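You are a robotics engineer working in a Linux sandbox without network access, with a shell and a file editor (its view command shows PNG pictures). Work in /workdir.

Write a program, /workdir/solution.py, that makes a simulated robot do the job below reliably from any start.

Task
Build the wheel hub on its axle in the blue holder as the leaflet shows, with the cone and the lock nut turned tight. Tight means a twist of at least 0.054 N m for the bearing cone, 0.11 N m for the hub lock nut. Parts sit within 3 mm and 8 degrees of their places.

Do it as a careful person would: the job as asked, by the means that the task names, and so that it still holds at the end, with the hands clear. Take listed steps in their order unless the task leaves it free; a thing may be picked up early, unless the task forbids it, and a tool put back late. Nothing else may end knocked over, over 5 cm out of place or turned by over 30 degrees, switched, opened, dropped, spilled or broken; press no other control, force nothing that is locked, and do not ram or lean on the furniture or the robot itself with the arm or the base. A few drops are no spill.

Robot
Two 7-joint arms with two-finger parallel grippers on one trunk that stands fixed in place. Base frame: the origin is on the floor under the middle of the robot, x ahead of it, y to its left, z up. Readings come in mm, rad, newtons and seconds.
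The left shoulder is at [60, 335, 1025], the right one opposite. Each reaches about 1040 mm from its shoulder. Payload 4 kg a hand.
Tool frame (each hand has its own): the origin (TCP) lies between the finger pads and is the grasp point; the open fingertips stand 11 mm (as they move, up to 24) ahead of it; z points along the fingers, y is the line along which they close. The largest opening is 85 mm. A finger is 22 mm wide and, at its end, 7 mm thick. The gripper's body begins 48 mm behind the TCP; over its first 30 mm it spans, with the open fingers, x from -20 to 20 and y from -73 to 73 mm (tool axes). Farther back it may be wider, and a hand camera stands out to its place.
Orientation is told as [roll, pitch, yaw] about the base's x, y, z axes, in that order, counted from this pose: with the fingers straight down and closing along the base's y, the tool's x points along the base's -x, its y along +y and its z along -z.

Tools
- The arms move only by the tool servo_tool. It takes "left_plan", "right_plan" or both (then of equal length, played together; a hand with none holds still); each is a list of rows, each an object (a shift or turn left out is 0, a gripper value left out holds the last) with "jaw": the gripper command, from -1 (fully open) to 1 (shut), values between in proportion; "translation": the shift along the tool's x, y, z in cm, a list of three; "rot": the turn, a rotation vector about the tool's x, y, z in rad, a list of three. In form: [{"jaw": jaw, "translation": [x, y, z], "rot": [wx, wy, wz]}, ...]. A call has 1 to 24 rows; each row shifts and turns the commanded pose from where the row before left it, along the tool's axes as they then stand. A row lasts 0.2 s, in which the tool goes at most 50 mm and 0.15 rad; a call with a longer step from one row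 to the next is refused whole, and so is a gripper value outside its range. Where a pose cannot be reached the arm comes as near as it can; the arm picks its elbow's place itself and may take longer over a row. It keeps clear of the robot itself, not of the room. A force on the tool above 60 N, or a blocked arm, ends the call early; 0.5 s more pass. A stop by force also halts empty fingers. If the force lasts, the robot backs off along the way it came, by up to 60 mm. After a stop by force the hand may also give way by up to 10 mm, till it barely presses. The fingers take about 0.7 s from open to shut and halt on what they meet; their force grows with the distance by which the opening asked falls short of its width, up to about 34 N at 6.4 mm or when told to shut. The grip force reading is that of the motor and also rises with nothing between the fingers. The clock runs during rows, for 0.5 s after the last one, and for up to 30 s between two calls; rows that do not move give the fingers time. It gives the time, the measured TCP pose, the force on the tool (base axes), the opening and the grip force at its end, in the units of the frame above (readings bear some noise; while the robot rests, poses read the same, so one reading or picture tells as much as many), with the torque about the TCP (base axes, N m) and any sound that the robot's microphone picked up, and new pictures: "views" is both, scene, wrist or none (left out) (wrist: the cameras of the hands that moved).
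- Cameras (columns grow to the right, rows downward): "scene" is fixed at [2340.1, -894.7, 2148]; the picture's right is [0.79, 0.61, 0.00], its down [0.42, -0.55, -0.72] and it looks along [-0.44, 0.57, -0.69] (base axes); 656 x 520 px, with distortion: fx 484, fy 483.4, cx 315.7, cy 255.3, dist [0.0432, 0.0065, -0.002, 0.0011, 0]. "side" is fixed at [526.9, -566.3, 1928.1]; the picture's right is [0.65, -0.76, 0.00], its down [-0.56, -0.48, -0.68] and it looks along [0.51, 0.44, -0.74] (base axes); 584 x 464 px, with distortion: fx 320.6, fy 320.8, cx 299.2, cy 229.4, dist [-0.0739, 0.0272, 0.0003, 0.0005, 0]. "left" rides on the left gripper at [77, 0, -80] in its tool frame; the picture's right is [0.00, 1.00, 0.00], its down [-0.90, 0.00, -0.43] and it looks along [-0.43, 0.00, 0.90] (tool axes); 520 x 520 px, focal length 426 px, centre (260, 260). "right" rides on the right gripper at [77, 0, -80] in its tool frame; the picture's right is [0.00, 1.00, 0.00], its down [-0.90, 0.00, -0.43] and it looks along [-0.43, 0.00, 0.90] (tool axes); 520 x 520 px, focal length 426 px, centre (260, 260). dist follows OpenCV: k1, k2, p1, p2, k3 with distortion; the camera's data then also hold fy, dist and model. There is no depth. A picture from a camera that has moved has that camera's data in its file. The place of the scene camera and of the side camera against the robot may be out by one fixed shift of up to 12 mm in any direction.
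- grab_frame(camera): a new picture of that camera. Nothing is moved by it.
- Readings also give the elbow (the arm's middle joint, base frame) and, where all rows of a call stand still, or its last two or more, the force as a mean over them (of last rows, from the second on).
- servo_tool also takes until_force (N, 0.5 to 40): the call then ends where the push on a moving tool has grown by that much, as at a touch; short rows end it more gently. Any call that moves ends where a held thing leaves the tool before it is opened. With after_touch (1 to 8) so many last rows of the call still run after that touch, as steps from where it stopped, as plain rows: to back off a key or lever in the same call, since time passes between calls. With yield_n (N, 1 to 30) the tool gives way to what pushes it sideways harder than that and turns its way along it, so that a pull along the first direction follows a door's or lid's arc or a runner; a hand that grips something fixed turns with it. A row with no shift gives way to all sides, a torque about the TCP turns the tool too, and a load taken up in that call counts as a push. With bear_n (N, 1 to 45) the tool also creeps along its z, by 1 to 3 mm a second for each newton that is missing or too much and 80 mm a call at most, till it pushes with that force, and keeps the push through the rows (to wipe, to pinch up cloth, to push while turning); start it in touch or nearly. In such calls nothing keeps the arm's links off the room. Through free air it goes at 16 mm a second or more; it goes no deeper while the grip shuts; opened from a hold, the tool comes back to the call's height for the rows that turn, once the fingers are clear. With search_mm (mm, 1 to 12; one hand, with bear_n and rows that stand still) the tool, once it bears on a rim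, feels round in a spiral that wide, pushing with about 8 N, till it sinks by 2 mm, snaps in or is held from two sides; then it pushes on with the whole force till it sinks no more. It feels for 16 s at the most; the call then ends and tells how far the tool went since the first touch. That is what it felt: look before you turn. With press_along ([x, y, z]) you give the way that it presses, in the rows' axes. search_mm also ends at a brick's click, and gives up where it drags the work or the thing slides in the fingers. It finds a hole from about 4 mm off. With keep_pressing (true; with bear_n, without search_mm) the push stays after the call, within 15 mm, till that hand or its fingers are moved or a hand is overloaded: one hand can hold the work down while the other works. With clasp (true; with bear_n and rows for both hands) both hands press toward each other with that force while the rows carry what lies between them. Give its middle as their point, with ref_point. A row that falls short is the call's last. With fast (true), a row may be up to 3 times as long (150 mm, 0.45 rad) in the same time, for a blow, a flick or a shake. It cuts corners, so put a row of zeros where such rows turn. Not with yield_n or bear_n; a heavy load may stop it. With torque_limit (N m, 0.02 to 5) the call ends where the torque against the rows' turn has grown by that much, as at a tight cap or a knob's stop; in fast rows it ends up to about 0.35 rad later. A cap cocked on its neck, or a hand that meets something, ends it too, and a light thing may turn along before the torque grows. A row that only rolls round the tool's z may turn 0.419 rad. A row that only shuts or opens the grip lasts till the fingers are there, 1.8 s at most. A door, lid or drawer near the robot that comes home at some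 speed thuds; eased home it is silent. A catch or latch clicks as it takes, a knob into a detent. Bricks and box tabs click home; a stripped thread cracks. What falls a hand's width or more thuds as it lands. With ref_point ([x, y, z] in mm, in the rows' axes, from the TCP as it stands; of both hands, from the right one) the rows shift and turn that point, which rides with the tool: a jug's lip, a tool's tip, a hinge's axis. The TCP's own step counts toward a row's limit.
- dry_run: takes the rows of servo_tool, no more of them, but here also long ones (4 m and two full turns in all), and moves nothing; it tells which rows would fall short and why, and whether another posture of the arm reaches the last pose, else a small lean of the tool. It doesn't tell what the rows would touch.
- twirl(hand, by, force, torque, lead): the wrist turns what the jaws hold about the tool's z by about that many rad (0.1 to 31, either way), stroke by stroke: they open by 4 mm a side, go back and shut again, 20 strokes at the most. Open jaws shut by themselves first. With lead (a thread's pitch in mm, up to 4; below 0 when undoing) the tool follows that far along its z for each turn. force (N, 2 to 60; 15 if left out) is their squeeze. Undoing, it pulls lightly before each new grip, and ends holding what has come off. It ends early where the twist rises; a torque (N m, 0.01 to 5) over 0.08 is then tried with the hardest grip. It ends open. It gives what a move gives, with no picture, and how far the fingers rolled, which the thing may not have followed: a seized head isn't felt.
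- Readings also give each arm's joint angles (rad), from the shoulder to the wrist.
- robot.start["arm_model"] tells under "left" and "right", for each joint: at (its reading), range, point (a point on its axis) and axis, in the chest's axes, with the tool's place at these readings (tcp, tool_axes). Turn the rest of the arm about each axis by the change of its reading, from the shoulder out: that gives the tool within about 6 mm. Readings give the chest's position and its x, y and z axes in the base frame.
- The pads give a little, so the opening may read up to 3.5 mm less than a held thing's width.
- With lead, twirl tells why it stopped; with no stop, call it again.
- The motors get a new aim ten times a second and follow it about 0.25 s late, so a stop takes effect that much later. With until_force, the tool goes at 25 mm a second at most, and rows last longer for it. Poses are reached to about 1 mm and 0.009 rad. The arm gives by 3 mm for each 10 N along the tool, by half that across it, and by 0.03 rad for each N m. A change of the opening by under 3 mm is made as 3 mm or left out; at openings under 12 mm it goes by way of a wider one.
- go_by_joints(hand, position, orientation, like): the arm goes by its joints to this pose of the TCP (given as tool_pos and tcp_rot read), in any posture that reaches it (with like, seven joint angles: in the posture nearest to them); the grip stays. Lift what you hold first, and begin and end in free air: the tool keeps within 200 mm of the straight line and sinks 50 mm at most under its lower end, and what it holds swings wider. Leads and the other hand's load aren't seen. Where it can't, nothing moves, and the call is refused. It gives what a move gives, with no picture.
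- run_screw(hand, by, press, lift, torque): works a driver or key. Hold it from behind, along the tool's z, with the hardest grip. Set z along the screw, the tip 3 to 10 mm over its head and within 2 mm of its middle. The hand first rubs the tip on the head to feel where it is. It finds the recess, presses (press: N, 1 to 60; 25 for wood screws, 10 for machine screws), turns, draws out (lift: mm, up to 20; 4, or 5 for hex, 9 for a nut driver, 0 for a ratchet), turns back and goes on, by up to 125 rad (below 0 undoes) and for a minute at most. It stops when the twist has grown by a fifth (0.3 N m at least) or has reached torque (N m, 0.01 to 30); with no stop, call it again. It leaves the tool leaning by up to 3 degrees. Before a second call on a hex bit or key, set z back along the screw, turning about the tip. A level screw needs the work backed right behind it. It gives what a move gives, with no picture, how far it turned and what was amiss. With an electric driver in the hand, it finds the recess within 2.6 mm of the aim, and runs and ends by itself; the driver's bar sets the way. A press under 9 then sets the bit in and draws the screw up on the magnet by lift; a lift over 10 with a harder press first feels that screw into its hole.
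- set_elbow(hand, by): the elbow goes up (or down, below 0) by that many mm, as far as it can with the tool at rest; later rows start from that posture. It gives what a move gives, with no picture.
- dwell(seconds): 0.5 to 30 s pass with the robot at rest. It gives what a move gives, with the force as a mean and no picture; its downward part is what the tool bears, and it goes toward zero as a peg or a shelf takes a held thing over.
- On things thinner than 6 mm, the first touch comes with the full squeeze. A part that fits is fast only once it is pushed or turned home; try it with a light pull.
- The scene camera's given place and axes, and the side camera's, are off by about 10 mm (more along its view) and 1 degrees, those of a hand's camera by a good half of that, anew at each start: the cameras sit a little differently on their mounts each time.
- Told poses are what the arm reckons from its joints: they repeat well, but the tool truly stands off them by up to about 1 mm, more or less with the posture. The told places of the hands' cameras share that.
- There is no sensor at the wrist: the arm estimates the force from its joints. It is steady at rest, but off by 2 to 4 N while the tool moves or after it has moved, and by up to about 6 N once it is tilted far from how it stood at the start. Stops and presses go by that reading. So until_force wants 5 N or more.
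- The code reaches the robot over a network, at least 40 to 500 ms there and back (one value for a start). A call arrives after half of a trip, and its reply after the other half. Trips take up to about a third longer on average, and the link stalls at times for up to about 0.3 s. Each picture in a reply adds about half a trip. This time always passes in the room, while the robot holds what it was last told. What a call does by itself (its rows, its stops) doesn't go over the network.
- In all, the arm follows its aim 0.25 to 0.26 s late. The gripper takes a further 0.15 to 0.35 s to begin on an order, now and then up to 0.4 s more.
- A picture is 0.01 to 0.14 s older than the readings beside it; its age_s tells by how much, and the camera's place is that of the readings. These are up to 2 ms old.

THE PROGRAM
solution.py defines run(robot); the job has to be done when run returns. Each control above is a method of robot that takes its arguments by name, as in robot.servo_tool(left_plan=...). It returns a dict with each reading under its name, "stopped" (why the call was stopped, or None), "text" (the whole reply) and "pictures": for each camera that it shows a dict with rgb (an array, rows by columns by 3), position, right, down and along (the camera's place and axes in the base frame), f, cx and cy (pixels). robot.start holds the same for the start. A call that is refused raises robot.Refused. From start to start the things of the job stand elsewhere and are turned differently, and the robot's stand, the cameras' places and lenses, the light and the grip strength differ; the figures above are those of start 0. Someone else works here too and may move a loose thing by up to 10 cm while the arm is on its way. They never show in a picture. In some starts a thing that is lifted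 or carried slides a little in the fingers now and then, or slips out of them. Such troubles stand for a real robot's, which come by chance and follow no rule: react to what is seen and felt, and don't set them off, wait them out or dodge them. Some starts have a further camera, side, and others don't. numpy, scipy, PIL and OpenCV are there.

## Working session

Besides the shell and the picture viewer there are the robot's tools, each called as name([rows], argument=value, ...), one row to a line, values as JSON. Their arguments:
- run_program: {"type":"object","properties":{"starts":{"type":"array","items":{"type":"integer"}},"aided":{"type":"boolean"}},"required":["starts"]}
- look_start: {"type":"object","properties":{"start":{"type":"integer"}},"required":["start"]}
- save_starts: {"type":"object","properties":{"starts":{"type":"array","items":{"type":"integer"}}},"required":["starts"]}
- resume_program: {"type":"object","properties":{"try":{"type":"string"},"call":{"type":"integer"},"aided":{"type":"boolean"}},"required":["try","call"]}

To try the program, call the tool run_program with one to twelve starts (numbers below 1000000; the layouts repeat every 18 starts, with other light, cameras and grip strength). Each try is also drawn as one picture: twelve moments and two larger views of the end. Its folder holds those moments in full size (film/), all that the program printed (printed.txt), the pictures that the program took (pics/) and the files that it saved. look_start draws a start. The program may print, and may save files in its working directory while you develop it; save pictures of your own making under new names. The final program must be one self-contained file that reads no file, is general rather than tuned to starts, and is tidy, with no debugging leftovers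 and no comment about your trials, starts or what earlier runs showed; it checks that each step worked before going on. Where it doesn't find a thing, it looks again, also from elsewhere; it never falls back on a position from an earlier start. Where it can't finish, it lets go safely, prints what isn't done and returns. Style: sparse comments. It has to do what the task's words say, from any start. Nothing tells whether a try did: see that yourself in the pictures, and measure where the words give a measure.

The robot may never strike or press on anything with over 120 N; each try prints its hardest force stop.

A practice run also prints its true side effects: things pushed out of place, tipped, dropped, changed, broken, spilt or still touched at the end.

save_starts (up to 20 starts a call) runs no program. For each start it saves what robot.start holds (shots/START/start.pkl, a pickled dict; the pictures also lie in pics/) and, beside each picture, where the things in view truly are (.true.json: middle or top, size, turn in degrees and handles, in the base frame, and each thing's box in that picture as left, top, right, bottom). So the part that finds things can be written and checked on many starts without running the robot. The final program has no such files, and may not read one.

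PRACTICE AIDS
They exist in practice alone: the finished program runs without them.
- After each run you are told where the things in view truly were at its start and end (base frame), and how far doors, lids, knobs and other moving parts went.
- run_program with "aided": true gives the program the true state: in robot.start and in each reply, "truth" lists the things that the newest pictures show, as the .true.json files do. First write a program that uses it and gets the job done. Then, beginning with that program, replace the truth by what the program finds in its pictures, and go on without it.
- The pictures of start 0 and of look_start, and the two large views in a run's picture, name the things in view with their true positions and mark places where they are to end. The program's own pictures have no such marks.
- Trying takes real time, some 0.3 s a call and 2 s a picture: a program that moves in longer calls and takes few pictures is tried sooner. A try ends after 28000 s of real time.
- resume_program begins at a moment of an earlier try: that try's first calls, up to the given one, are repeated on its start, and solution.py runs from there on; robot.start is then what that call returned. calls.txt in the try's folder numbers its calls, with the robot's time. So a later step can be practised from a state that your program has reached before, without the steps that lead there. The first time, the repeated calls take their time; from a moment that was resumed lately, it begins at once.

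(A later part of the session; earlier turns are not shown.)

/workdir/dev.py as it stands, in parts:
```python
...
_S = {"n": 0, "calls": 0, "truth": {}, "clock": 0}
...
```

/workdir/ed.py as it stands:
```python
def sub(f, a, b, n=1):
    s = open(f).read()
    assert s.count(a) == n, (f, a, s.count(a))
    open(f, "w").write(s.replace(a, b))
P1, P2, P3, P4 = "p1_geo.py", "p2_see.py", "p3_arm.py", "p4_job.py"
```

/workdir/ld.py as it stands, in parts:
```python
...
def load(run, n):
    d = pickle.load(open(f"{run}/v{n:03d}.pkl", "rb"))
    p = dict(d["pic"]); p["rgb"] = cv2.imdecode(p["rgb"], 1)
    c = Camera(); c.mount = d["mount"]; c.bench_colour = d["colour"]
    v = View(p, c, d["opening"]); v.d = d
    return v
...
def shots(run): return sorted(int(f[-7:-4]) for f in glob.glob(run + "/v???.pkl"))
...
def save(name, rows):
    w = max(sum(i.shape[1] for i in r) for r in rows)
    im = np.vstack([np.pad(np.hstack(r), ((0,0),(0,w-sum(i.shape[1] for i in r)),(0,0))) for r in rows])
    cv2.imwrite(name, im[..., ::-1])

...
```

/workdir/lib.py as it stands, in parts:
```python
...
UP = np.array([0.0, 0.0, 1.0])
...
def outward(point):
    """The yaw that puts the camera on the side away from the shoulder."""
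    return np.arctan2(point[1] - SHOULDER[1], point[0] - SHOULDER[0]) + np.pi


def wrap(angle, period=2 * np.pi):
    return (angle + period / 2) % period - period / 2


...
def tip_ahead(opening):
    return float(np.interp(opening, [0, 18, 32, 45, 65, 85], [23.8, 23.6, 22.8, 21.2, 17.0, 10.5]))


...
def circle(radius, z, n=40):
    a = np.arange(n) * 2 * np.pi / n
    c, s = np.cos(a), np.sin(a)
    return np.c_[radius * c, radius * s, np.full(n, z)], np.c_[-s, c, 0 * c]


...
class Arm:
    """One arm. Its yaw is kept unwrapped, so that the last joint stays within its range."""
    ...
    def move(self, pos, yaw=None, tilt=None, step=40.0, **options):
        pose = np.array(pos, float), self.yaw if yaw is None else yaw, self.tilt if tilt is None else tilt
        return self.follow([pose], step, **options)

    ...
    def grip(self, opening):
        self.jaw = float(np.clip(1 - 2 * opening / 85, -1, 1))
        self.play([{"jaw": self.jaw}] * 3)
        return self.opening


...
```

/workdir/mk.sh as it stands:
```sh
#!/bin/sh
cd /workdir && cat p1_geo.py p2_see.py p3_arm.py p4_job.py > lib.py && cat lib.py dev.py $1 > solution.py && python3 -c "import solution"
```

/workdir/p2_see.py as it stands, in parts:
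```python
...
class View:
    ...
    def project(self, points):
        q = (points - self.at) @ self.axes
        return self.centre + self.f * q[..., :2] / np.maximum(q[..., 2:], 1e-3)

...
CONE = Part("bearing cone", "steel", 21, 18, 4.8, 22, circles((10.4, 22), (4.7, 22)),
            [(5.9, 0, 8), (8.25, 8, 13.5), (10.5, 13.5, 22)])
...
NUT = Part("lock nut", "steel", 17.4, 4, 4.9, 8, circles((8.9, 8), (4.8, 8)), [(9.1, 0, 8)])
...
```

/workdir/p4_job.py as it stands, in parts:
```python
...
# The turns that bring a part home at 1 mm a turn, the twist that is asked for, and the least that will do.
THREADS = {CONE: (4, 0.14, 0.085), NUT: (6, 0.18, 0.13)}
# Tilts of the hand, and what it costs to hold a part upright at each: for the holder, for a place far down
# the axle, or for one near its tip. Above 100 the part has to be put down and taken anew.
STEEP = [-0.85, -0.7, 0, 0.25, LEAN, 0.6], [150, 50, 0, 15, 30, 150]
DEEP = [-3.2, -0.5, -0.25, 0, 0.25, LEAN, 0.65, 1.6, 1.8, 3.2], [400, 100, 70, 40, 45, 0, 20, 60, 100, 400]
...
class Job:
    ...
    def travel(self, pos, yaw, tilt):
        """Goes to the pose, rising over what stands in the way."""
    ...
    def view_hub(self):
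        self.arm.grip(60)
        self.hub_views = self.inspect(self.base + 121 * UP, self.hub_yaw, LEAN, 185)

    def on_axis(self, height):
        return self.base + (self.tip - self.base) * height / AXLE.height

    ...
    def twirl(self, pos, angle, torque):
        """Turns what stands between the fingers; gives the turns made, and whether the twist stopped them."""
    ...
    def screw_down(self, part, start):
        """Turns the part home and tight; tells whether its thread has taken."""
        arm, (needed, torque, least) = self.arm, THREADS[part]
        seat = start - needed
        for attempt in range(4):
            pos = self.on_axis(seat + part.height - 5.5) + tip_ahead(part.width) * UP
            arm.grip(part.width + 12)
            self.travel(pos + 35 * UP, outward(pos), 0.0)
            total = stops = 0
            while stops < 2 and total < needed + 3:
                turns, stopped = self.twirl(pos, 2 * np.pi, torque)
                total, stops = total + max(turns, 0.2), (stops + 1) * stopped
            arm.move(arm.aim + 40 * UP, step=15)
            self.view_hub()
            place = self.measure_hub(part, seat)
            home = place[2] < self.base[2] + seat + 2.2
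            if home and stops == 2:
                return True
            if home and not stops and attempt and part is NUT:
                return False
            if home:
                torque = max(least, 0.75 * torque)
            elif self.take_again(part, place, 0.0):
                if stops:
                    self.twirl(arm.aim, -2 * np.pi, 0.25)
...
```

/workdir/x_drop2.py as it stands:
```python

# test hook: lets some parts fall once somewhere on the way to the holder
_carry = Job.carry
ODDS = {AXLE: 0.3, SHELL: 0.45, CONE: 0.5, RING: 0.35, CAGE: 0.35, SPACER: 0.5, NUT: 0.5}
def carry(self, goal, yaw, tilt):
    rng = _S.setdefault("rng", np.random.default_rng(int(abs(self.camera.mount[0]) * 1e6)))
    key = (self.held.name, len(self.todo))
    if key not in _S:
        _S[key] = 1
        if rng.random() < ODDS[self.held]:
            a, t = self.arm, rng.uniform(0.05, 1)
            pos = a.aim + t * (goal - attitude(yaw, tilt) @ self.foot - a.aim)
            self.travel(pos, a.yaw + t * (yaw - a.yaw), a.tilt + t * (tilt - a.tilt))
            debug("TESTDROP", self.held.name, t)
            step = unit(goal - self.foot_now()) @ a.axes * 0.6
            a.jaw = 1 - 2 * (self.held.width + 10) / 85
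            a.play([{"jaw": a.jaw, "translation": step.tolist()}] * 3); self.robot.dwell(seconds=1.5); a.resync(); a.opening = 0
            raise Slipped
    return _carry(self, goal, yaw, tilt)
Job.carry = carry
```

```bash
cd /workdir && cat > e7.py <<'E'
from ed import *
sub(P4, "while stops < 2 and total < needed + 3:", "while stops < STOPS and total < needed + 3:")
sub(P4, "if home and stops == 2:", "if home and stops == STOPS:")
sub(P4, """THREADS = {CONE: (4, 0.14, 0.085), NUT: (6, 0.18, 0.13)}
""", """THREADS = {CONE: (4, 0.14, 0.085), NUT: (6, 0.18, 0.13)}
# The twist is felt only roughly, so it has to be reached this many times in a row.
STOPS = 4
""")
E
python3 e7.py && sed -e 's/^ODDS = .*/ODDS = {AXLE: 0, SHELL: 1, CONE: 0, RING: 0, CAGE: 0, SPACER: 0, NUT: 0}/' x_drop2.py > x_cal2.py && cat >> x_cal2.py <<'E'

_screw = Job.screw_down
def screw_down(self, part, start):
    arm, seat = self.arm, start - THREADS[part][0]
    last = _S.setdefault("last", {})
    def yaws():
        t = self.robot.grab_frame(camera="left")["truth"]; t = t["things"] if isinstance(t, dict) else t
        last.update({x["name"]: x["yaw"] for x in t})
        return last.get("hub lock nut" if part is NUT else "bearing cone", np.nan), last.get("hub axle", np.nan)
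    y0 = np.array(yaws())
    if part is NUT:
        _tw = self.twirl; out = []
        def tw(*a):
            r = _tw(*a); out.append((*wrap(y0 - yaws(), 360).tolist(), round(r[0] * 360), r[1])); return r
        self.twirl = tw
        ok = _screw(self, part, start); print("nut", out[4:]); del self.twirl
        return ok
    pos = self.on_axis(seat + part.height - 5.5) + tip_ahead(part.width) * UP
    arm.grip(part.width + 12)
    self.travel(pos + 35 * UP, outward(pos), 0.0)
    for i in range(3): self.twirl(pos, 2 * np.pi, 0.14)
    self.twirl(pos, 3.5, 0.14)
    print("3.56 turns", wrap(y0 - yaws(), 360))
    for torque in (0.02, 0.04, 0.054, 0.07, 0.1, 0.14, 0.14, 0.14, 0.14, 0.2, 0.3):
        turns, _ = self.twirl(pos, 6.28 if torque < 0.08 else 2, torque); why = arm.stopped
        print(torque, wrap(y0 - yaws(), 360), round(turns * 360), (why or "")[:12], end="; ")
    print()
    arm.move(arm.aim + 40 * UP, step=15); self.view_hub()
    return True
Job.screw_down = screw_down
_n = Arm.note
def note(self, reply):
    _n(self, reply)
    if "heard" in reply.get("text", ""): print([l for l in reply["text"].split("\n") if "heard" in l])
Arm.note = note
E
./mk.sh x_cal2.py
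```

```text
(no output)
```

run_program(starts=[6037,6038,6039,6040,6041,6042,6043,6044], aided=true)

```text
start 6037: the program ran to its end; ended at 553 s after 272 calls; force stops 0; side effects: none; picture: runs/049_start6037/film.png
truly, at the start (base frame, mm): hub axle middle [367.0, 426.0, 833.0], turned -33.0 degrees; dust ring middle [532.0, 274.0, 770.0], turned -45.0 degrees; ball cage middle [568.0, 309.0, 771.0], turned -45.0 degrees; hub shell middle [522.0, 578.0, 783.0], turned 141.0 degrees; ball cage middle [603.0, 273.0, 771.0], turned -45.0 degrees; dust ring middle [567.0, 238.0, 770.0], turned -45.0 degrees; brass spacer middle [603.0, 203.0, 770.0], turned -45.0 degrees; bearing cone middle [639.0, 490.0, 761.0], turned -99.0 degrees; hub lock nut middle [638.0, 238.0, 772.0], turned -45.0 degrees; axle block middle [367.0, 426.0, 764.0], turned -33.0 degrees; hub parts board middle [603.0, 273.0, 762.0], turned -45.0 degrees; leaflet middle [298.0, 761.0, 883.0], turned -46.0 degrees
truly, at the end (base frame, mm): hub axle middle [485.0, 456.0, 850.0], turned -45.0 degrees; dust ring middle [532.0, 274.0, 770.0], turned -45.0 degrees; ball cage middle [568.0, 309.0, 771.0], turned -45.0 degrees; hub shell middle [521.0, 667.0, 778.0], turned 175.0 degrees; ball cage middle [485.0, 455.0, 823.0], turned -26.0 degrees; dust ring middle [485.0, 456.0, 816.0], turned 24.0 degrees; brass spacer middle [603.0, 203.0, 770.0], turned -45.0 degrees; hub lock nut middle [638.0, 238.0, 772.0], turned -45.0 degrees; hub parts board middle [603.0, 273.0, 762.0], turned -45.0 degrees; axle block middle [367.0, 426.0, 764.0], turned -33.0 degrees; hand brush middle [849.0, 212.0, 789.0], turned 50.0 degrees
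['heard: thud']
[129 236s] SLIP hub shell
The hub shell slipped out of the fingers.
The hub shell is not to be had where it was seen; looking again.
[193 376s] UNWIND [ 1.62  0.42  2.94  2.36 -0.35  0.77  0.55]
The hub shell is not to be had where it was seen; looking again.
Stopped: the hub shell could not be found or picked up. Not done: hub shell, ball cage, dust ring, bearing cone, brass spacer, lock nut.

start 6038: the program ran to its end; ended at 1529 s after 514 calls; force stops 0; side effects: none; picture: runs/049_start6038/film.png
truly, at the start (base frame, mm): hub axle middle [604.0, 246.0, 833.0], turned -67.0 degrees; dust ring middle [670.0, -48.0, 770.0], turned -121.0 degrees; ball cage middle [712.0, -74.0, 771.0], turned -121.0 degrees; hub shell middle [777.0, 120.0, 783.0], turned -164.0 degrees; ball cage middle [686.0, -116.0, 771.0], turned -121.0 degrees; dust ring middle [644.0, -90.0, 770.0], turned -121.0 degrees; brass spacer middle [618.0, -133.0, 770.0], turned -121.0 degrees; bearing cone middle [696.0, -193.0, 771.0], turned -153.0 degrees; hub lock nut middle [660.0, -159.0, 772.0], turned -121.0 degrees; hub parts board middle [686.0, -116.0, 762.0], turned -121.0 degrees; axle block middle [604.0, 246.0, 764.0], turned -67.0 degrees; hand brush middle [750.0, -350.0, 789.0], turned 5.0 degrees
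truly, at the end (base frame, mm): hub axle middle [664.0, 80.0, 850.0], turned -95.0 degrees; dust ring middle [664.0, 80.0, 883.0], turned 76.0 degrees; hub shell middle [665.0, 80.0, 850.0], turned 105.0 degrees; brass spacer middle [665.0, 80.0, 897.0], turned -109.0 degrees; bearing cone middle [664.0, 80.0, 883.0], turned 60.0 degrees; hub lock nut middle [664.0, 80.0, 903.0], turned -166.0 degrees; axle block middle [604.0, 246.0, 764.0], turned -67.0 degrees; hub parts board middle [686.0, -116.0, 762.0], turned -121.0 degrees
[136 246s] SLIP hub shell
The hub shell slipped out of the fingers.
3.56 turns [-165.    5.]
0.02 [151.   4.] 301 the twist at; 0.04 [159.   1.] 2 the twist at; 0.054 [167.   4.] 2 the twist at; 0.07 [167.   3.] 2 the twist at; 0.1 [166.   2.] 8 the twist at; 0.14 [168.   4.] 12 the twist at; 0.14 [168.   5.] 23 the twist at; 0.14 [169.   5.] 27 the twist at; 0.14 [167.   3.] 9 the twist at; 0.2 [167.   3.] 70 the twist at; 0.3 [169.   5.] 115 ; 
nut [(-1.0, 0.0, 360, False), (-3.0, 0.0, 360, False), (24.0, 1.0, 17, True), (26.0, -1.0, 2, True), (28.0, 0.0, 152, True), (42.0, 0.0, 289, False), (44.0, 0.0, 2, True), (48.0, 0.0, 301, True), (51.0, 0.0, 171, True), (52.0, 0.0, 2, True), (50.0, -2.0, 2, True), (52.0, 0.0, 36, True), (53.0, 0.0, 2, True)]
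The hub is built, with the cone and the lock nut tight.

start 6039: the program ran to its end; ended at 561 s after 274 calls; force stops 0; side effects: hb shell on the floor; picture: runs/049_start6039/film.png
truly, at the start (base frame, mm): hub axle middle [587.0, 189.0, 833.0], turned -70.0 degrees; dust ring middle [721.0, -53.0, 770.0], turned -106.0 degrees; ball cage middle [769.0, -66.0, 771.0], turned -106.0 degrees; hub shell middle [558.0, 79.0, 783.0], turned 18.0 degrees; ball cage middle [755.0, -114.0, 771.0], turned -106.0 degrees; dust ring middle [707.0, -101.0, 770.0], turned -106.0 degrees; brass spacer middle [693.0, -149.0, 770.0], turned -106.0 degrees; bearing cone middle [577.0, -31.0, 761.0], turned -155.0 degrees; hub lock nut middle [741.0, -163.0, 772.0], turned -106.0 degrees; axle block middle [587.0, 189.0, 764.0], turned -70.0 degrees
truly, at the end (base frame, mm): hub axle middle [665.0, 80.0, 850.0], turned -89.0 degrees; dust ring middle [721.0, -53.0, 770.0], turned -106.0 degrees; ball cage middle [769.0, -66.0, 771.0], turned -106.0 degrees; hub shell middle [-411.0, 904.0, 28.0], turned 33.0 degrees; brass spacer middle [693.0, -149.0, 770.0], turned -106.0 degrees; bearing cone middle [577.0, -31.0, 761.0], turned -155.0 degrees; hub lock nut middle [741.0, -163.0, 772.0], turned -106.0 degrees; hub parts board middle [755.0, -114.0, 762.0], turned -106.0 degrees; hand brush middle [750.0, -350.0, 789.0], turned 5.0 degrees; axle block middle [587.0, 189.0, 764.0], turned -70.0 degrees
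['heard: thud']
[131 240s] SLIP hub shell
The hub shell slipped out of the fingers.
The hub shell is not to be had where it was seen; looking again.
The hub shell is not to be had where it was seen; looking again.
The hub shell is not to be had where it was seen; looking again.
Stopped: the hub shell could not be found or picked up. Not done: hub shell, ball cage, dust ring, bearing cone, brass spacer, lock nut.

start 6040: the program ran to its end; ended at 524 s after 266 calls; force stops 0; side effects: hb shell on the floor; picture: runs/049_start6040/film.png
truly, at the start (base frame, mm): hub axle middle [644.0, 255.0, 833.0], turned -79.0 degrees; dust ring middle [676.0, -72.0, 770.0], turned -72.0 degrees; ball cage middle [724.0, -56.0, 771.0], turned -72.0 degrees; hub shell middle [565.0, 7.0, 783.0], turned 16.0 degrees; ball cage middle [740.0, -103.0, 771.0], turned -72.0 degrees; dust ring middle [692.0, -119.0, 770.0], turned -72.0 degrees; brass spacer middle [708.0, -166.0, 770.0], turned -72.0 degrees; bearing cone middle [604.0, -83.0, 761.0], turned 109.0 degrees; hub lock nut middle [755.0, -151.0, 772.0], turned -72.0 degrees; hand brush middle [750.0, -350.0, 789.0], turned 5.0 degrees; axle block middle [644.0, 255.0, 764.0], turned -79.0 degrees; hub parts board middle [740.0, -103.0, 762.0], turned -72.0 degrees
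truly, at the end (base frame, mm): hub axle middle [665.0, 80.0, 850.0], turned -90.0 degrees; dust ring middle [677.0, -71.0, 770.0], turned -72.0 degrees; ball cage middle [664.0, 80.0, 823.0], turned -81.0 degrees; hub shell middle [-448.0, 314.0, 28.0], turned -65.0 degrees; ball cage middle [740.0, -103.0, 771.0], turned -72.0 degrees; dust ring middle [665.0, 80.0, 816.0], turned -50.0 degrees; brass spacer middle [708.0, -166.0, 770.0], turned -72.0 degrees; bearing cone middle [604.0, -83.0, 761.0], turned 109.0 degrees; hub lock nut middle [756.0, -150.0, 772.0], turned -72.0 degrees; hub parts board middle [740.0, -103.0, 762.0], turned -72.0 degrees; hand brush middle [750.0, -350.0, 789.0], turned 5.0 degrees
['heard: thud']
[130 228s] SLIP hub shell
The hub shell slipped out of the fingers.
The hub shell is not to be had where it was seen; looking again.
The hub shell is not to be had where it was seen; looking again.
Stopped: the hub shell could not be found or picked up. Not done: hub shell, ball cage, dust ring, bearing cone, brass spacer, lock nut.

start 6041: the program ran to its end; ended at 576 s after 291 calls; force stops 0; side effects: none; picture: runs/049_start6041/film.png
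truly, at the start (base frame, mm): hub axle middle [579.0, 256.0, 833.0], turned -111.0 degrees; dust ring middle [652.0, -71.0, 770.0], turned -97.0 degrees; ball cage middle [702.0, -77.0, 771.0], turned -97.0 degrees; hub shell middle [796.0, 141.0, 783.0], turned -31.0 degrees; ball cage middle [696.0, -127.0, 771.0], turned -97.0 degrees; dust ring middle [646.0, -121.0, 770.0], turned -97.0 degrees; brass spacer middle [640.0, -171.0, 770.0], turned -97.0 degrees; bearing cone middle [588.0, 35.0, 761.0], turned 14.0 degrees; hub lock nut middle [690.0, -177.0, 772.0], turned -97.0 degrees; axle block middle [579.0, 256.0, 764.0], turned -111.0 degrees; leaflet middle [700.0, 534.0, 883.0], turned -85.0 degrees
truly, at the end (base frame, mm): hub axle middle [664.0, 80.0, 850.0], turned -151.0 degrees; ball cage middle [702.0, -77.0, 771.0], turned -97.0 degrees; hub shell middle [833.0, -82.0, 777.0], turned -8.0 degrees; brass spacer middle [640.0, -171.0, 770.0], turned -97.0 degrees; hub parts board middle [696.0, -127.0, 762.0], turned -97.0 degrees; hand brush middle [750.0, -350.0, 789.0], turned 5.0 degrees
['heard: thud']
[118 228s] SLIP hub shell
The hub shell slipped out of the fingers.
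The hub shell was not picked up; looking again.
The hub shell was not picked up; looking again.
[164 323s] missed 42.9
The hub shell was not picked up; looking again.
The hub shell was not picked up; looking again.
[190 375s] missed 47.2
The hub shell was not picked up; looking again.
The hub shell was not picked up; looking again.
[217 430s] missed 48.8
The hub shell was not picked up; looking again.
The hub shell was not picked up; looking again.
[243 481s] missed 70.6
The hub shell was not picked up; looking again.
[260 514s] missed 47.6
The hub shell was not picked up; looking again.
The hub shell was not picked up; looking again.
[288 568s] missed 48.4
The hub shell was not picked up; looking again.
Stopped: the hub shell could not be found or picked up. Not done: hub shell, ball cage, dust ring, bearing cone, brass spacer, lock nut.

start 6042: the program ran to its end; ended at 1229 s after 478 calls; force stops 0; side effects: none; picture: runs/049_start6042/film.png
truly, at the start (base frame, mm): hub axle middle [583.0, 278.0, 833.0], turned -93.0 degrees; dust ring middle [573.0, -74.0, 770.0], turned -89.0 degrees; ball cage middle [623.0, -73.0, 771.0], turned -89.0 degrees; hub shell middle [814.0, -62.0, 783.0], turned -94.0 degrees; ball cage middle [623.0, -123.0, 771.0], turned -89.0 degrees; dust ring middle [573.0, -124.0, 770.0], turned -89.0 degrees; brass spacer middle [574.0, -174.0, 770.0], turned -89.0 degrees; bearing cone middle [773.0, 30.0, 761.0], turned 170.0 degrees; hub lock nut middle [624.0, -173.0, 772.0], turned -89.0 degrees; axle block middle [583.0, 278.0, 764.0], turned -93.0 degrees; hub parts board middle [623.0, -123.0, 762.0], turned -89.0 degrees; hand brush middle [750.0, -350.0, 789.0], turned 5.0 degrees; leaflet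 middle [743.0, 461.0, 883.0], turned -87.0 degrees
truly, at the end (base frame, mm): hub axle middle [665.0, 80.0, 850.0], turned -95.0 degrees; dust ring middle [665.0, 80.0, 883.0], turned -49.0 degrees; hub shell middle [665.0, 80.0, 850.0], turned 142.0 degrees; brass spacer middle [664.0, 80.0, 897.0], turned -68.0 degrees; bearing cone middle [665.0, 80.0, 883.0], turned 130.0 degrees; hub lock nut middle [665.0, 80.0, 903.0], turned -75.0 degrees; axle block middle [583.0, 278.0, 764.0], turned -93.0 degrees; leaflet middle [743.0, 461.0, 883.0], turned -87.0 degrees; hub parts board middle [623.0, -123.0, 762.0], turned -90.0 degrees
[126 224s] SLIP hub shell
The hub shell slipped out of the fingers.
[153 282s] UNWIND [ 0.35  1.22 -0.61  0.04  0.44  1.71  0.69]
3.56 turns [-164.    4.]
0.02 [-15.   2.] 116 the twist at; 0.04 [-4.  2.] 2 the twist at; 0.054 [5. 2.] 2 the twist at; 0.07 [7. 4.] 2 the twist at; 0.1 [6. 4.] 2 the twist at; 0.14 [5. 3.] 2 the twist at; 0.14 [7. 4.] 12 the twist at; 0.14 [7. 4.] 2 the twist at; 0.14 [6. 3.] 2 the twist at; 0.2 [7. 5.] 12 the twist at; 0.3 [7. 4.] 58 the twist at; 
nut [(1.0, 0.0, 360, False), (-3.0, 0.0, 312, True), (9.0, 1.0, 2, True), (15.0, 0.0, 2, True), (22.0, 0.0, 2, True)]
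The hub is built, with the cone and the lock nut tight.

start 6043: the program ran to its end; ended at 1427 s after 491 calls; force stops 0; side effects: none; picture: runs/049_start6043/film.png
truly, at the start (base frame, mm): hub axle middle [306.0, 482.0, 833.0], turned -45.0 degrees; dust ring middle [586.0, 333.0, 770.0], turned -23.0 degrees; ball cage middle [606.0, 379.0, 771.0], turned -23.0 degrees; hub shell middle [477.0, 564.0, 783.0], turned 105.0 degrees; ball cage middle [652.0, 359.0, 771.0], turned -23.0 degrees; dust ring middle [633.0, 313.0, 770.0], turned -23.0 degrees; bearing cone middle [451.0, 363.0, 761.0], turned -57.0 degrees; hub lock nut middle [698.0, 340.0, 772.0], turned -23.0 degrees; axle block middle [306.0, 482.0, 764.0], turned -45.0 degrees; leaflet middle [283.0, 810.0, 883.0], turned -41.0 degrees
truly, at the end (base frame, mm): hub axle middle [485.0, 457.0, 850.0], turned -50.0 degrees; hub shell middle [484.0, 457.0, 850.0], turned 134.0 degrees; dust ring middle [485.0, 457.0, 883.0], turned -73.0 degrees; brass spacer middle [485.0, 457.0, 897.0], turned 21.0 degrees; bearing cone middle [485.0, 457.0, 883.0], turned -123.0 degrees; hub lock nut middle [485.0, 457.0, 903.0], turned -28.0 degrees; axle block middle [306.0, 482.0, 764.0], turned -45.0 degrees; leaflet middle [283.0, 810.0, 883.0], turned -41.0 degrees; hub parts board middle [651.0, 360.0, 762.0], turned -23.0 degrees
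[136 289s] SLIP hub shell
The hub shell slipped out of the fingers.
[163 361s] missed 47.6
The hub shell was not picked up; looking again.
3.56 turns [-160.    4.]
0.02 [-11.   3.] 134 the twist at; 0.04 [-2.  2.] 2 the twist at; 0.054 [4. 4.] 2 the twist at; 0.07 [5. 4.] 2 the twist at; 0.1 [5. 4.] 2 the twist at; 0.14 [3. 2.] 2 the twist at; 0.14 [4. 3.] 3 the twist at; 0.14 [5. 5.] 2 the twist at; 0.14 [4. 4.] 2 the twist at; 0.2 [5. 4.] 11 the twist at; 0.3 [5. 5.] 64 the twist at; 
nut [(-9.0, 0.0, 360, False), (-29.0, 0.0, 360, False), (27.0, 0.0, 43, True), (32.0, 0.0, 2, True), (39.0, 0.0, 2, True), (45.0, 0.0, 2, True)]
The hub is built, with the cone and the lock nut tight.

start 6044: the program ran to its end; ended at 1277 s after 487 calls; force stops 0; side effects: none; picture: runs/049_start6044/film.png
truly, at the start (base frame, mm): hub axle middle [338.0, 460.0, 833.0], turned -31.0 degrees; dust ring middle [492.0, 359.0, 770.0], turned -69.0 degrees; ball cage middle [538.0, 376.0, 771.0], turned -69.0 degrees; hub shell middle [551.0, 601.0, 783.0], turned 5.0 degrees; ball cage middle [556.0, 330.0, 771.0], turned -69.0 degrees; dust ring middle [509.0, 312.0, 770.0], turned -69.0 degrees; brass spacer middle [527.0, 265.0, 770.0], turned -69.0 degrees; bearing cone middle [458.0, 455.0, 771.0], turned -171.0 degrees; hub lock nut middle [574.0, 283.0, 772.0], turned -69.0 degrees; axle block middle [338.0, 460.0, 764.0], turned -31.0 degrees
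truly, at the end (base frame, mm): hub axle middle [449.0, 492.0, 850.0], turned -50.0 degrees; dust ring middle [449.0, 492.0, 883.0], turned -168.0 degrees; hub shell middle [449.0, 492.0, 850.0], turned 14.0 degrees; dust ring middle [449.0, 492.0, 816.0], turned -173.0 degrees; brass spacer middle [450.0, 492.0, 897.0], turned -33.0 degrees; bearing cone middle [449.0, 492.0, 883.0], turned 142.0 degrees; hub lock nut middle [449.0, 492.0, 903.0], turned 165.0 degrees; axle block middle [338.0, 460.0, 764.0], turned -31.0 degrees; hub parts board middle [555.0, 330.0, 762.0], turned -69.0 degrees
['heard: thud']
[155 294s] SLIP hub shell
The hub shell slipped out of the fingers.
3.56 turns [-159.    5.]
0.02 [6. 5.] 142 the twist at; 0.04 [13.  2.] 1 the twist at; 0.054 [19.  5.] 2 the twist at; 0.07 [19.  5.] 2 the twist at; 0.1 [16.  3.] 2 the twist at; 0.14 [19.  5.] 12 the twist at; 0.14 [19.  5.] 2 the twist at; 0.14 [19.  5.] 2 the twist at; 0.14 [19.  5.] 2 the twist at; 0.2 [16.  3.] 9 the twist at; 0.3 [19.  5.] 115 ; 
nut [(-28.0, 0.0, 360, False), (-29.0, 0.0, 360, False), (17.0, 0.0, 38, True), (27.0, 0.0, 2, True), (33.0, 0.0, 2, True), (39.0, 0.0, 2, True)]
The hub is built, with the cone and the lock nut tight.
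```

```bash
cd /workdir && sed -n '/TESTDROP/,$p' runs/049_start6041/log.txt | grep -v "cand\|stock" | cut -c1-170 | head -90; echo; sed -n '/TESTDROP/,$p' runs/049_start6037/log.txt | grep -v "cand\|stock" | cut -c1-170 | head -50
```

```text
[116 224s] TESTDROP hub shell 0.538
[117 226s] TEXT ['heard: thud']
[118 228s] SLIP hub shell [692.3  111.76 882.85] [ 28.36  32.33 105.7 ] 0
[123 236s]    T hub shell [823.0, -61.0, 778.0] -23.0 90 [740.0, 816.0]
[129 246s] search hub shell 0.876 [822.96 -60.28 776.28] [0.38 0.92 0.  ]
[136 266s] lies hub shell 0.934 [822.26 -62.28 778.53] [-0.39 -0.92  0.06]
[136 266s] close hub shell [822.26 -62.28 778.53] True
[136 266s] grip 256.845 -13.589 1.655 -0.5 [ 0.39  0.92 -0.06] 55.5 [ 3.19 -0.    7.89]
[139 274s] SHORT [ -8.3  -18.14  39.09] -1.449 0.957 [ 0.51  1.37  0.11  0.04  0.    1.28 -0.24]
[146 284s] lies hub shell 0.944 [822.19 -61.74 778.34] [-0.39 -0.92  0.05]
[146 284s] close hub shell [822.19 -61.74 778.34] True
[146 284s] grip 346.079 -13.652 1.655 -0.5 [ 0.39  0.92 -0.05] 55.5 [ 3.19 -0.    7.89]
[149 292s] SHORT [ -8.24 -20.9   43.32] -1.481 0.958 [ 0.5   1.38  0.07  0.02  0.01  1.29 -0.2 ]
[156 302s] lies hub shell 0.98 [822.15 -61.56 778.75] [-0.39 -0.92  0.  ]
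[156 302s] close hub shell [822.15 -61.56 778.75] True
[156 302s] grip 351.507 -16.24 -0.707 0.9 [ 0.39  0.92 -0.  ] 55.5 [-4.    0.    7.89]
[163 320s] down [-0.26  0.03  0.65] None
[164 323s] missed 42.9
[169 332s]    T hub shell [829.0, -70.0, 777.0] -14.0 90 [743.0, 811.0]
[173 338s] lies hub shell 0.956 [828.72 -70.38 778.11] [-0.24 -0.97 -0.04]
[173 338s] close hub shell [828.72 -70.38 778.11] True
[173 338s] grip 234.693 -15.458 1.813 -0.5 [0.24 0.97 0.04] 55.5 [ 3.19 -0.    7.89]
[176 346s] SHORT [-14.86 -15.3   43.21] -1.658 0.945 [ 0.5   1.36  0.32  0.04 -0.26  1.3  -0.16]
[182 356s] SHORT [-4.    6.58 -0.25] 0.002 0.006 [ 0.44  1.37  0.13  0.04 -0.24  1.27  0.23]
[183 356s] lies hub shell 0.993 [828.66 -70.46 777.25] [ 0.24  0.97 -0.05]
[183 356s] close hub shell [828.66 -70.46 777.25] True
[183 356s] grip 326.682 -13.708 -0.672 0.9 [ 0.24  0.97 -0.05] 55.5 [-4.   -0.    7.89]
[189 373s] down [ 0.17  0.55 -0.21] None
[190 375s] missed 47.2
[195 385s]    T hub shell [833.0, -74.0, 777.0] -8.0 90 [743.0, 811.0]
[199 391s] lies hub shell 0.984 [832.39 -74.87 777.21] [-0.14 -0.99  0.03]
[199 391s] close hub shell [832.39 -74.87 777.21] True
[199 391s] grip 226.488 -12.913 1.913 -0.5 [ 0.14  0.99 -0.03] 55.5 [3.19 0.   7.89]
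[202 399s] SHORT [-10.09 -19.85  43.25] -1.831 0.975 [ 0.5   1.37  0.62  0.04 -0.59  1.27 -0.08]
[208 409s] SHORT [-5.7   8.98 -0.05] 0.005 0.005 [ 0.5   1.37  0.63  0.04 -0.61  1.27 -0.04]
[209 409s] lies hub shell 0.963 [832.36 -74.78 777.63] [-0.14 -0.99  0.04]
[209 409s] close hub shell [832.36 -74.78 777.63] True
[209 409s] grip 304.227 -14.369 -0.701 0.9 [ 0.14  0.99 -0.04] 55.5 [-4.   -0.    7.89]
[216 428s] down [ 0.45 -0.61  0.03] None
[217 430s] missed 48.8
[222 439s]    T hub shell [832.0, -76.0, 777.0] -7.0 90 [743.0, 811.0]
[225 445s] SHORT [-5.74  8.32 -0.47] -0.004 0.008 [ 0.47  1.37  0.79  0.04 -0.84  1.27  0.13]
[226 445s] lies hub shell 0.97 [832.04 -76.29 777.24] [-0.11 -0.99  0.05]
[226 445s] close hub shell [832.04 -76.29 777.24] True
[226 445s] grip 348.632 -12.652 1.946 -0.5 [ 0.11  0.99 -0.05] 55.5 [ 3.19 -0.    7.89]
[229 455s] SHORT [-16.92 -10.42  37.93] -1.865 0.935 [ 0.5   1.37  1.14  0.03 -1.12  1.32 -0.07]
[235 465s] SHORT [-6.82  9.34  0.62] 0.01 0.005 [ 0.53  1.37  1.3   0.04 -1.24  1.29 -0.13]
[236 465s] lies hub shell 0.971 [832.17 -76.14 777.34] [-0.11 -0.99 -0.04]
[236 465s] close hub shell [832.17 -76.14 777.34] True
[236 465s] grip 380.324 -15.178 0.377 0.65 [0.11 0.99 0.04] 55.5 [-4.   -0.    7.89]
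[243 481s] down [ 0.09 -0.48 29.08] stopped in row 12 (left hand): the force on the tool changed by as much as was asked; the commanded pose now lies on the row's line, a
[243 481s] missed 70.6
[251 493s] SHORT [-7.   12.71 -0.77] 0.007 -0.004 [ 0.49  1.37  1.29  0.04 -1.32  1.29  0.07]
[252 493s] lies hub shell 0.972 [832.17 -76.55 777.66] [-0.12 -0.99  0.05]
[252 493s] close hub shell [832.17 -76.55 777.66] True
[252 493s] grip 420.853 -14.044 -0.544 0.9 [ 0.12  0.99 -0.05] 55.5 [-4.   -0.    7.89]
[259 512s] down [0.2  0.66 0.15] None
[260 514s] missed 47.6
[266 523s]    T hub shell [836.0, -80.0, 777.0] -1.0 90 [743.0, 811.0]
[269 529s] SHORT [-5.28  9.75  0.5 ] -0.008 0.008 [ 0.49  1.37  1.24  0.04 -1.27  1.28  0.1 ]
[270 529s] lies hub shell 0.958 [835.83 -80.91 777.74] [ 0.02  1.   -0.06]
[270 529s] close hub shell [835.83 -80.91 777.74] True
[270 529s] grip 212.908 -12.77 2.04 -0.5 [ 0.02  1.   -0.06] 55.5 [ 3.19 -0.    7.89]
[273 538s] SHORT [-19.87  -4.82  36.34] -1.893 0.929 [ 0.53  1.38  1.58  0.04 -1.54  1.34 -0.13]
[279 548s] SHORT [-10.04  13.73   0.32] 0.005 0.004 [ 0.51  1.37  1.53  0.03 -1.51  1.29 -0.03]
[280 548s] lies hub shell 0.963 [835.97 -80.62 777.73] [-0.02 -1.    0.05]
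[280 548s] close hub shell [835.97 -80.62 777.73] True
[280 548s] grip 282.57 -14.219 -0.709 0.9 [ 0.02  1.   -0.05] 55.5 [-4.   -0.    7.89]
[287 567s] down [-0.74  0.11 -0.53] None
[288 568s] missed 48.4
[291 576s] SHORT [ -1.64   1.71 -11.35] -0.0 -0.001 [ 0.25  1.25  1.22  0.04 -1.94  1.34  0.95]
[291 576s] END 478.884 [-0.03  0.31 -0.7   0.02 -2.    0.35 -0.41] [0.95 1.43 1.58 1.69 0.16 1.51 1.59] 622

[127 233s] TESTDROP hub shell 0.519
[128 234s] TEXT ['heard: thud']
[129 236s] SLIP hub shell [477.99 515.52 881.83] [ -6.79  60.03 105.5 ] 0
[135 246s]    T hub shell [521.0, 667.0, 778.0] 175.0 90 [738.0, 818.0]
[141 254s] search hub shell 0.702 [501.65 446.73 787.67] [-0.23  0.1   0.97]
[149 275s] lies hub shell 0.534 [477.13 471.84 790.17] [-0.34  0.48 -0.81]
[149 275s] close hub shell [477.13 471.84 790.17] False
[159 294s] search hub shell 0.412 [480.08 436.31 794.07] [-0.64 -0.04 -0.76]
[169 317s] search hub shell 0.569 [501.   466.77 792.76] [ 0.21  0.15 -0.97]
[179 337s] search hub shell 0.6 [476.97 471.15 793.41] [-0.16 -0.05  0.99]
[189 362s] search hub shell 0.369 [577.61 322.14 784.37] [-0.14 -0.05 -0.99]
[193 376s] UNWIND [ 1.62  0.42  2.94  2.36 -0.35  0.77  0.55]
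[203 398s] search hub shell 0.556 [499.9  465.84 793.91] [-0.16 -0.09  0.98]
[213 419s] search hub shell 0.606 [476.69 470.92 793.96] [-0.15 -0.04  0.99]
[221 440s] lies hub shell 0.484 [485.31 438.38 788.11] [-0.01  0.23  0.97]
[221 440s] close hub shell [485.31 438.38 788.11] False
[231 460s] search hub shell 0.352 [484.48 841.58 784.27] [-0.17  0.68 -0.72]
[241 481s] search hub shell 0.591 [500.37 466.42 791.2 ] [-0.16 -0.07  0.98]
[251 502s] search hub shell 0.409 [476.9  213.62 785.47] [-0.49 -0.01 -0.87]
[261 527s] search hub shell 0.376 [577.76 322.46 787.27] [0.15 0.05 0.99]
[271 548s] search hub shell 0.588 [500.06 465.91 791.7 ] [-0.16 -0.07  0.98]
[272 553s] END 487.739 [-0.95 -0.56 -0.29  1.32 -1.05  0.32 -1.45] [1.62 0.87 2.94 2.44 0.67 1.31 1.99] 582
```

```bash
cd /workdir && for f in runs/*/log.txt runs/02*/printed.txt; do grep -B1 " SLIP " $f | grep -v "^--" | tr '\n' ' ' | sed "s|^|${f:5:14} |" | cut -c1-900 | grep SLIP; done | python3 -c "
import sys,re
for l in sys.stdin:
    run=l[:14]
    for m in re.finditer(r'(TESTDROP[^\[]*)?\[(\d+) \d+s\] SLIP ([a-z ]+)(\[.*?\] \[.*?\])?',l):
        print(run,'TEST' if m[1] else '',m[2],m[3],m[4])
" | grep -v TEST; grep -l slipped runs/04[1-4]*/printed.txt | xargs grep -H slipped; sed -n '/TESTDROP/,/hold hub/p' runs/049_start6043/log.txt | grep -v "cand\|stock" | cut -c1-170
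```

```text
033_start3006/  104 ball cage  [633.68  97.74 939.84] [-31.34  18.67 162.9 ]
033_start3007/  269 bearing cone  [398.39 505.81 876.02] [-49.09  15.97  98.7 ]
033_start3009/  183 ball cage  [628.31  96.43 943.15] [-35.98  15.43 167.  ]
033_start3009/  242 dust ring  [624.71  65.75 923.06] [-39.58 -15.25 146.9 ]
033_start3020/  129 ball cage  [499.33 389.22 871.93] [  49.99 -101.64   94.21]
033_start3020/  299 dust ring  [421.76 462.71 951.52] [-27.58 -28.15 173.79]
033_start3022/  71 dust ring  [625.4   45.15 916.78] [-38.02 -35.65 140.39]
033_start3022/  254 dust ring  [621.89  78.29 922.88] [-41.53  -2.51 146.49]
033_start3022/  410 lock nut  [659.77 -28.89 875.39] [  -3.66 -109.69   99.  ]
033_start3023/  105 dust ring  [603.12  21.71 894.06] [-61.32 -59.5  117.8 ]
033_start3023/  339 bearing cone  [574.4  213.11 850.51] [-90.04 131.89  74.25]
034_start4000/  100 ball cage  [635.96  23.77 870.17] [ -27.84 -106.33   93.2 ]
034_start4009/  276 ball cage  [529.34 424.23 878.07] [ 45.23 -31.03 100.99]
034_start4009/  429 brass spacer  [592.47 357.53 855.46] [108.36 -97.73  78.38]
034_start4009/  981 lock nut  [617.12 375.64 828.12] [133.02 -79.62  51.04]
034_start4010/  156 hub shell  [549.71 600.39 833.53] [101.61 110.4   56.7 ]
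034_start4010/  217 ball cage  [431.6  451.15 935.04] [-16.51 -38.83 158.21]
034_start4012/  99 ball cage  [644.06  43.78 892.19] [-18.5  -36.53 115.7 ]
034_start4013/  131 hub shell  [703.05  72.47 866.93] [40.08 -8.68 90.1 ]
034_start4013/  346 brass spacer  [614.64  48.24 917.35] [-48.33 -32.91 140.52]
047_start6018/  131 hub shell  [684.17 177.21 877.47] [ 19.42  98.14 100.  ]
049_start6037/  129 hub shell  [477.99 515.52 881.83] [ -6.79  60.03 105.5 ]
049_start6039/  131 hub shell  [586.5   83.86 847.29] [-78.34   4.5   70.8 ]
049_start6040/  130 hub shell  [610.51  69.36 898.21] [-53.72 -10.95 121.31]
049_start6041/  118 hub shell  [692.3  111.76 882.85] [ 28.36  32.33 105.7 ]
049_start6044/  155 hub shell  [470.85 547.18 874.97] [23.01 56.15 98.7 ]
024_start114/p  186 dust ring  [ 641.96 -111.    802.03] [ -22.96 -192.1    25.3 ]
028_start0/pri  39 axle  [567.43 238.68 794.36] [-97.   158.97  18.3 ]
028_start15/pr  461 brass spacer  [483.7  378.46 894.19] [  35.51 -113.98  115.71]
029_start3/pri  44 axle  [596.31 219.92 796.37] [-67.78 138.79  19.16]
runs/043_start6021/printed.txt:The hub shell slipped out of the fingers.
runs/043_start6023/printed.txt:The dust ring slipped out of the fingers.
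runs/043_start6023/printed.txt:The bearing cone slipped out of the fingers.
runs/044_start6026/printed.txt:The hub shell slipped out of the fingers.
[134 285s] TESTDROP hub shell 0.807
[136 289s] SLIP hub shell [447.29 475.39 929.85] [-35.48  19.14 152.3 ] 0
[141 298s]    T hub axle [485.0, 456.0, 850.0] -46.0 0 [777.0, 923.0]
[141 298s]    T hub shell [264.0, 630.0, 778.0] 50.0 90 [741.0, 815.0]
[143 302s]    T ball cage [484.0, 456.0, 823.0] 168.0 2 [819.0, 827.0]
[147 309s] search hub shell 1.143 [263.23 629.86 778.99] [-0.77  0.63 -0.1 ]
[156 334s] lies hub shell 1.255 [262.98 630.66 779.44] [-0.77  0.64  0.03]
[156 334s] close hub shell [262.98 630.66 779.44] True
[156 334s] grip 148.88 -5.429 1.742 -0.5 [-0.77  0.64  0.03] 55.5 [-7.    0.   14.89]
[162 359s] down [ 0.3   0.04 -0.3 ] None
[163 361s] missed 47.6
[171 382s]    T hub shell [261.0, 627.0, 778.0] 47.0 90 [744.0, 812.0]
[176 389s] lies hub shell 1.236 [260.12 627.28 779.31] [-0.73  0.68 -0.  ]
[176 389s] close hub shell [260.12 627.28 779.31] True
[176 389s] grip 54.669 -2.441 -1.716 -0.25 [ 0.73 -0.68  0.  ] 55.5 [ 1.6  -0.    7.89]
[183 408s] down [-0.05  0.77  0.49] None
[184 410s] took 54.0
[188 418s]    T hub shell [449.0, 475.0, 978.0] 138.0 179 [944.0, 1011.0]
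[188 418s] hold hub shell 0.354 0.0 [ 1.93 -0.42  1.29] 54.0
```

```bash
cd /workdir && cat > t38.py <<'E'
from ld import *
import sys
run=sys.argv[1]; p=np.array(eval(sys.argv[2]),float); ns=[n for n in shots(run) if int(sys.argv[3])<=n<=int(sys.argv[4])]
ims=[]
for n in ns:
    v=load(run,n); im=v.rgb.copy(); x,y=v.project(p).astype(int); cv2.circle(im,(int(x),int(y)),60,(255,0,0),1); cv2.putText(im,str(n),(5,20),0,0.7,(255,0,0),2)
    ims.append(cv2.resize(im,None,fx=.75,fy=.75,interpolation=cv2.INTER_AREA))
ims+=[ims[0]*0]*(-len(ims)%4)
save('v/t38.png',[ims[i:i+4] for i in range(0,len(ims),4)])
E
python3 t38.py runs/049_start6037 "[521,667,778]" 135 169
```

```text
(no output)
```

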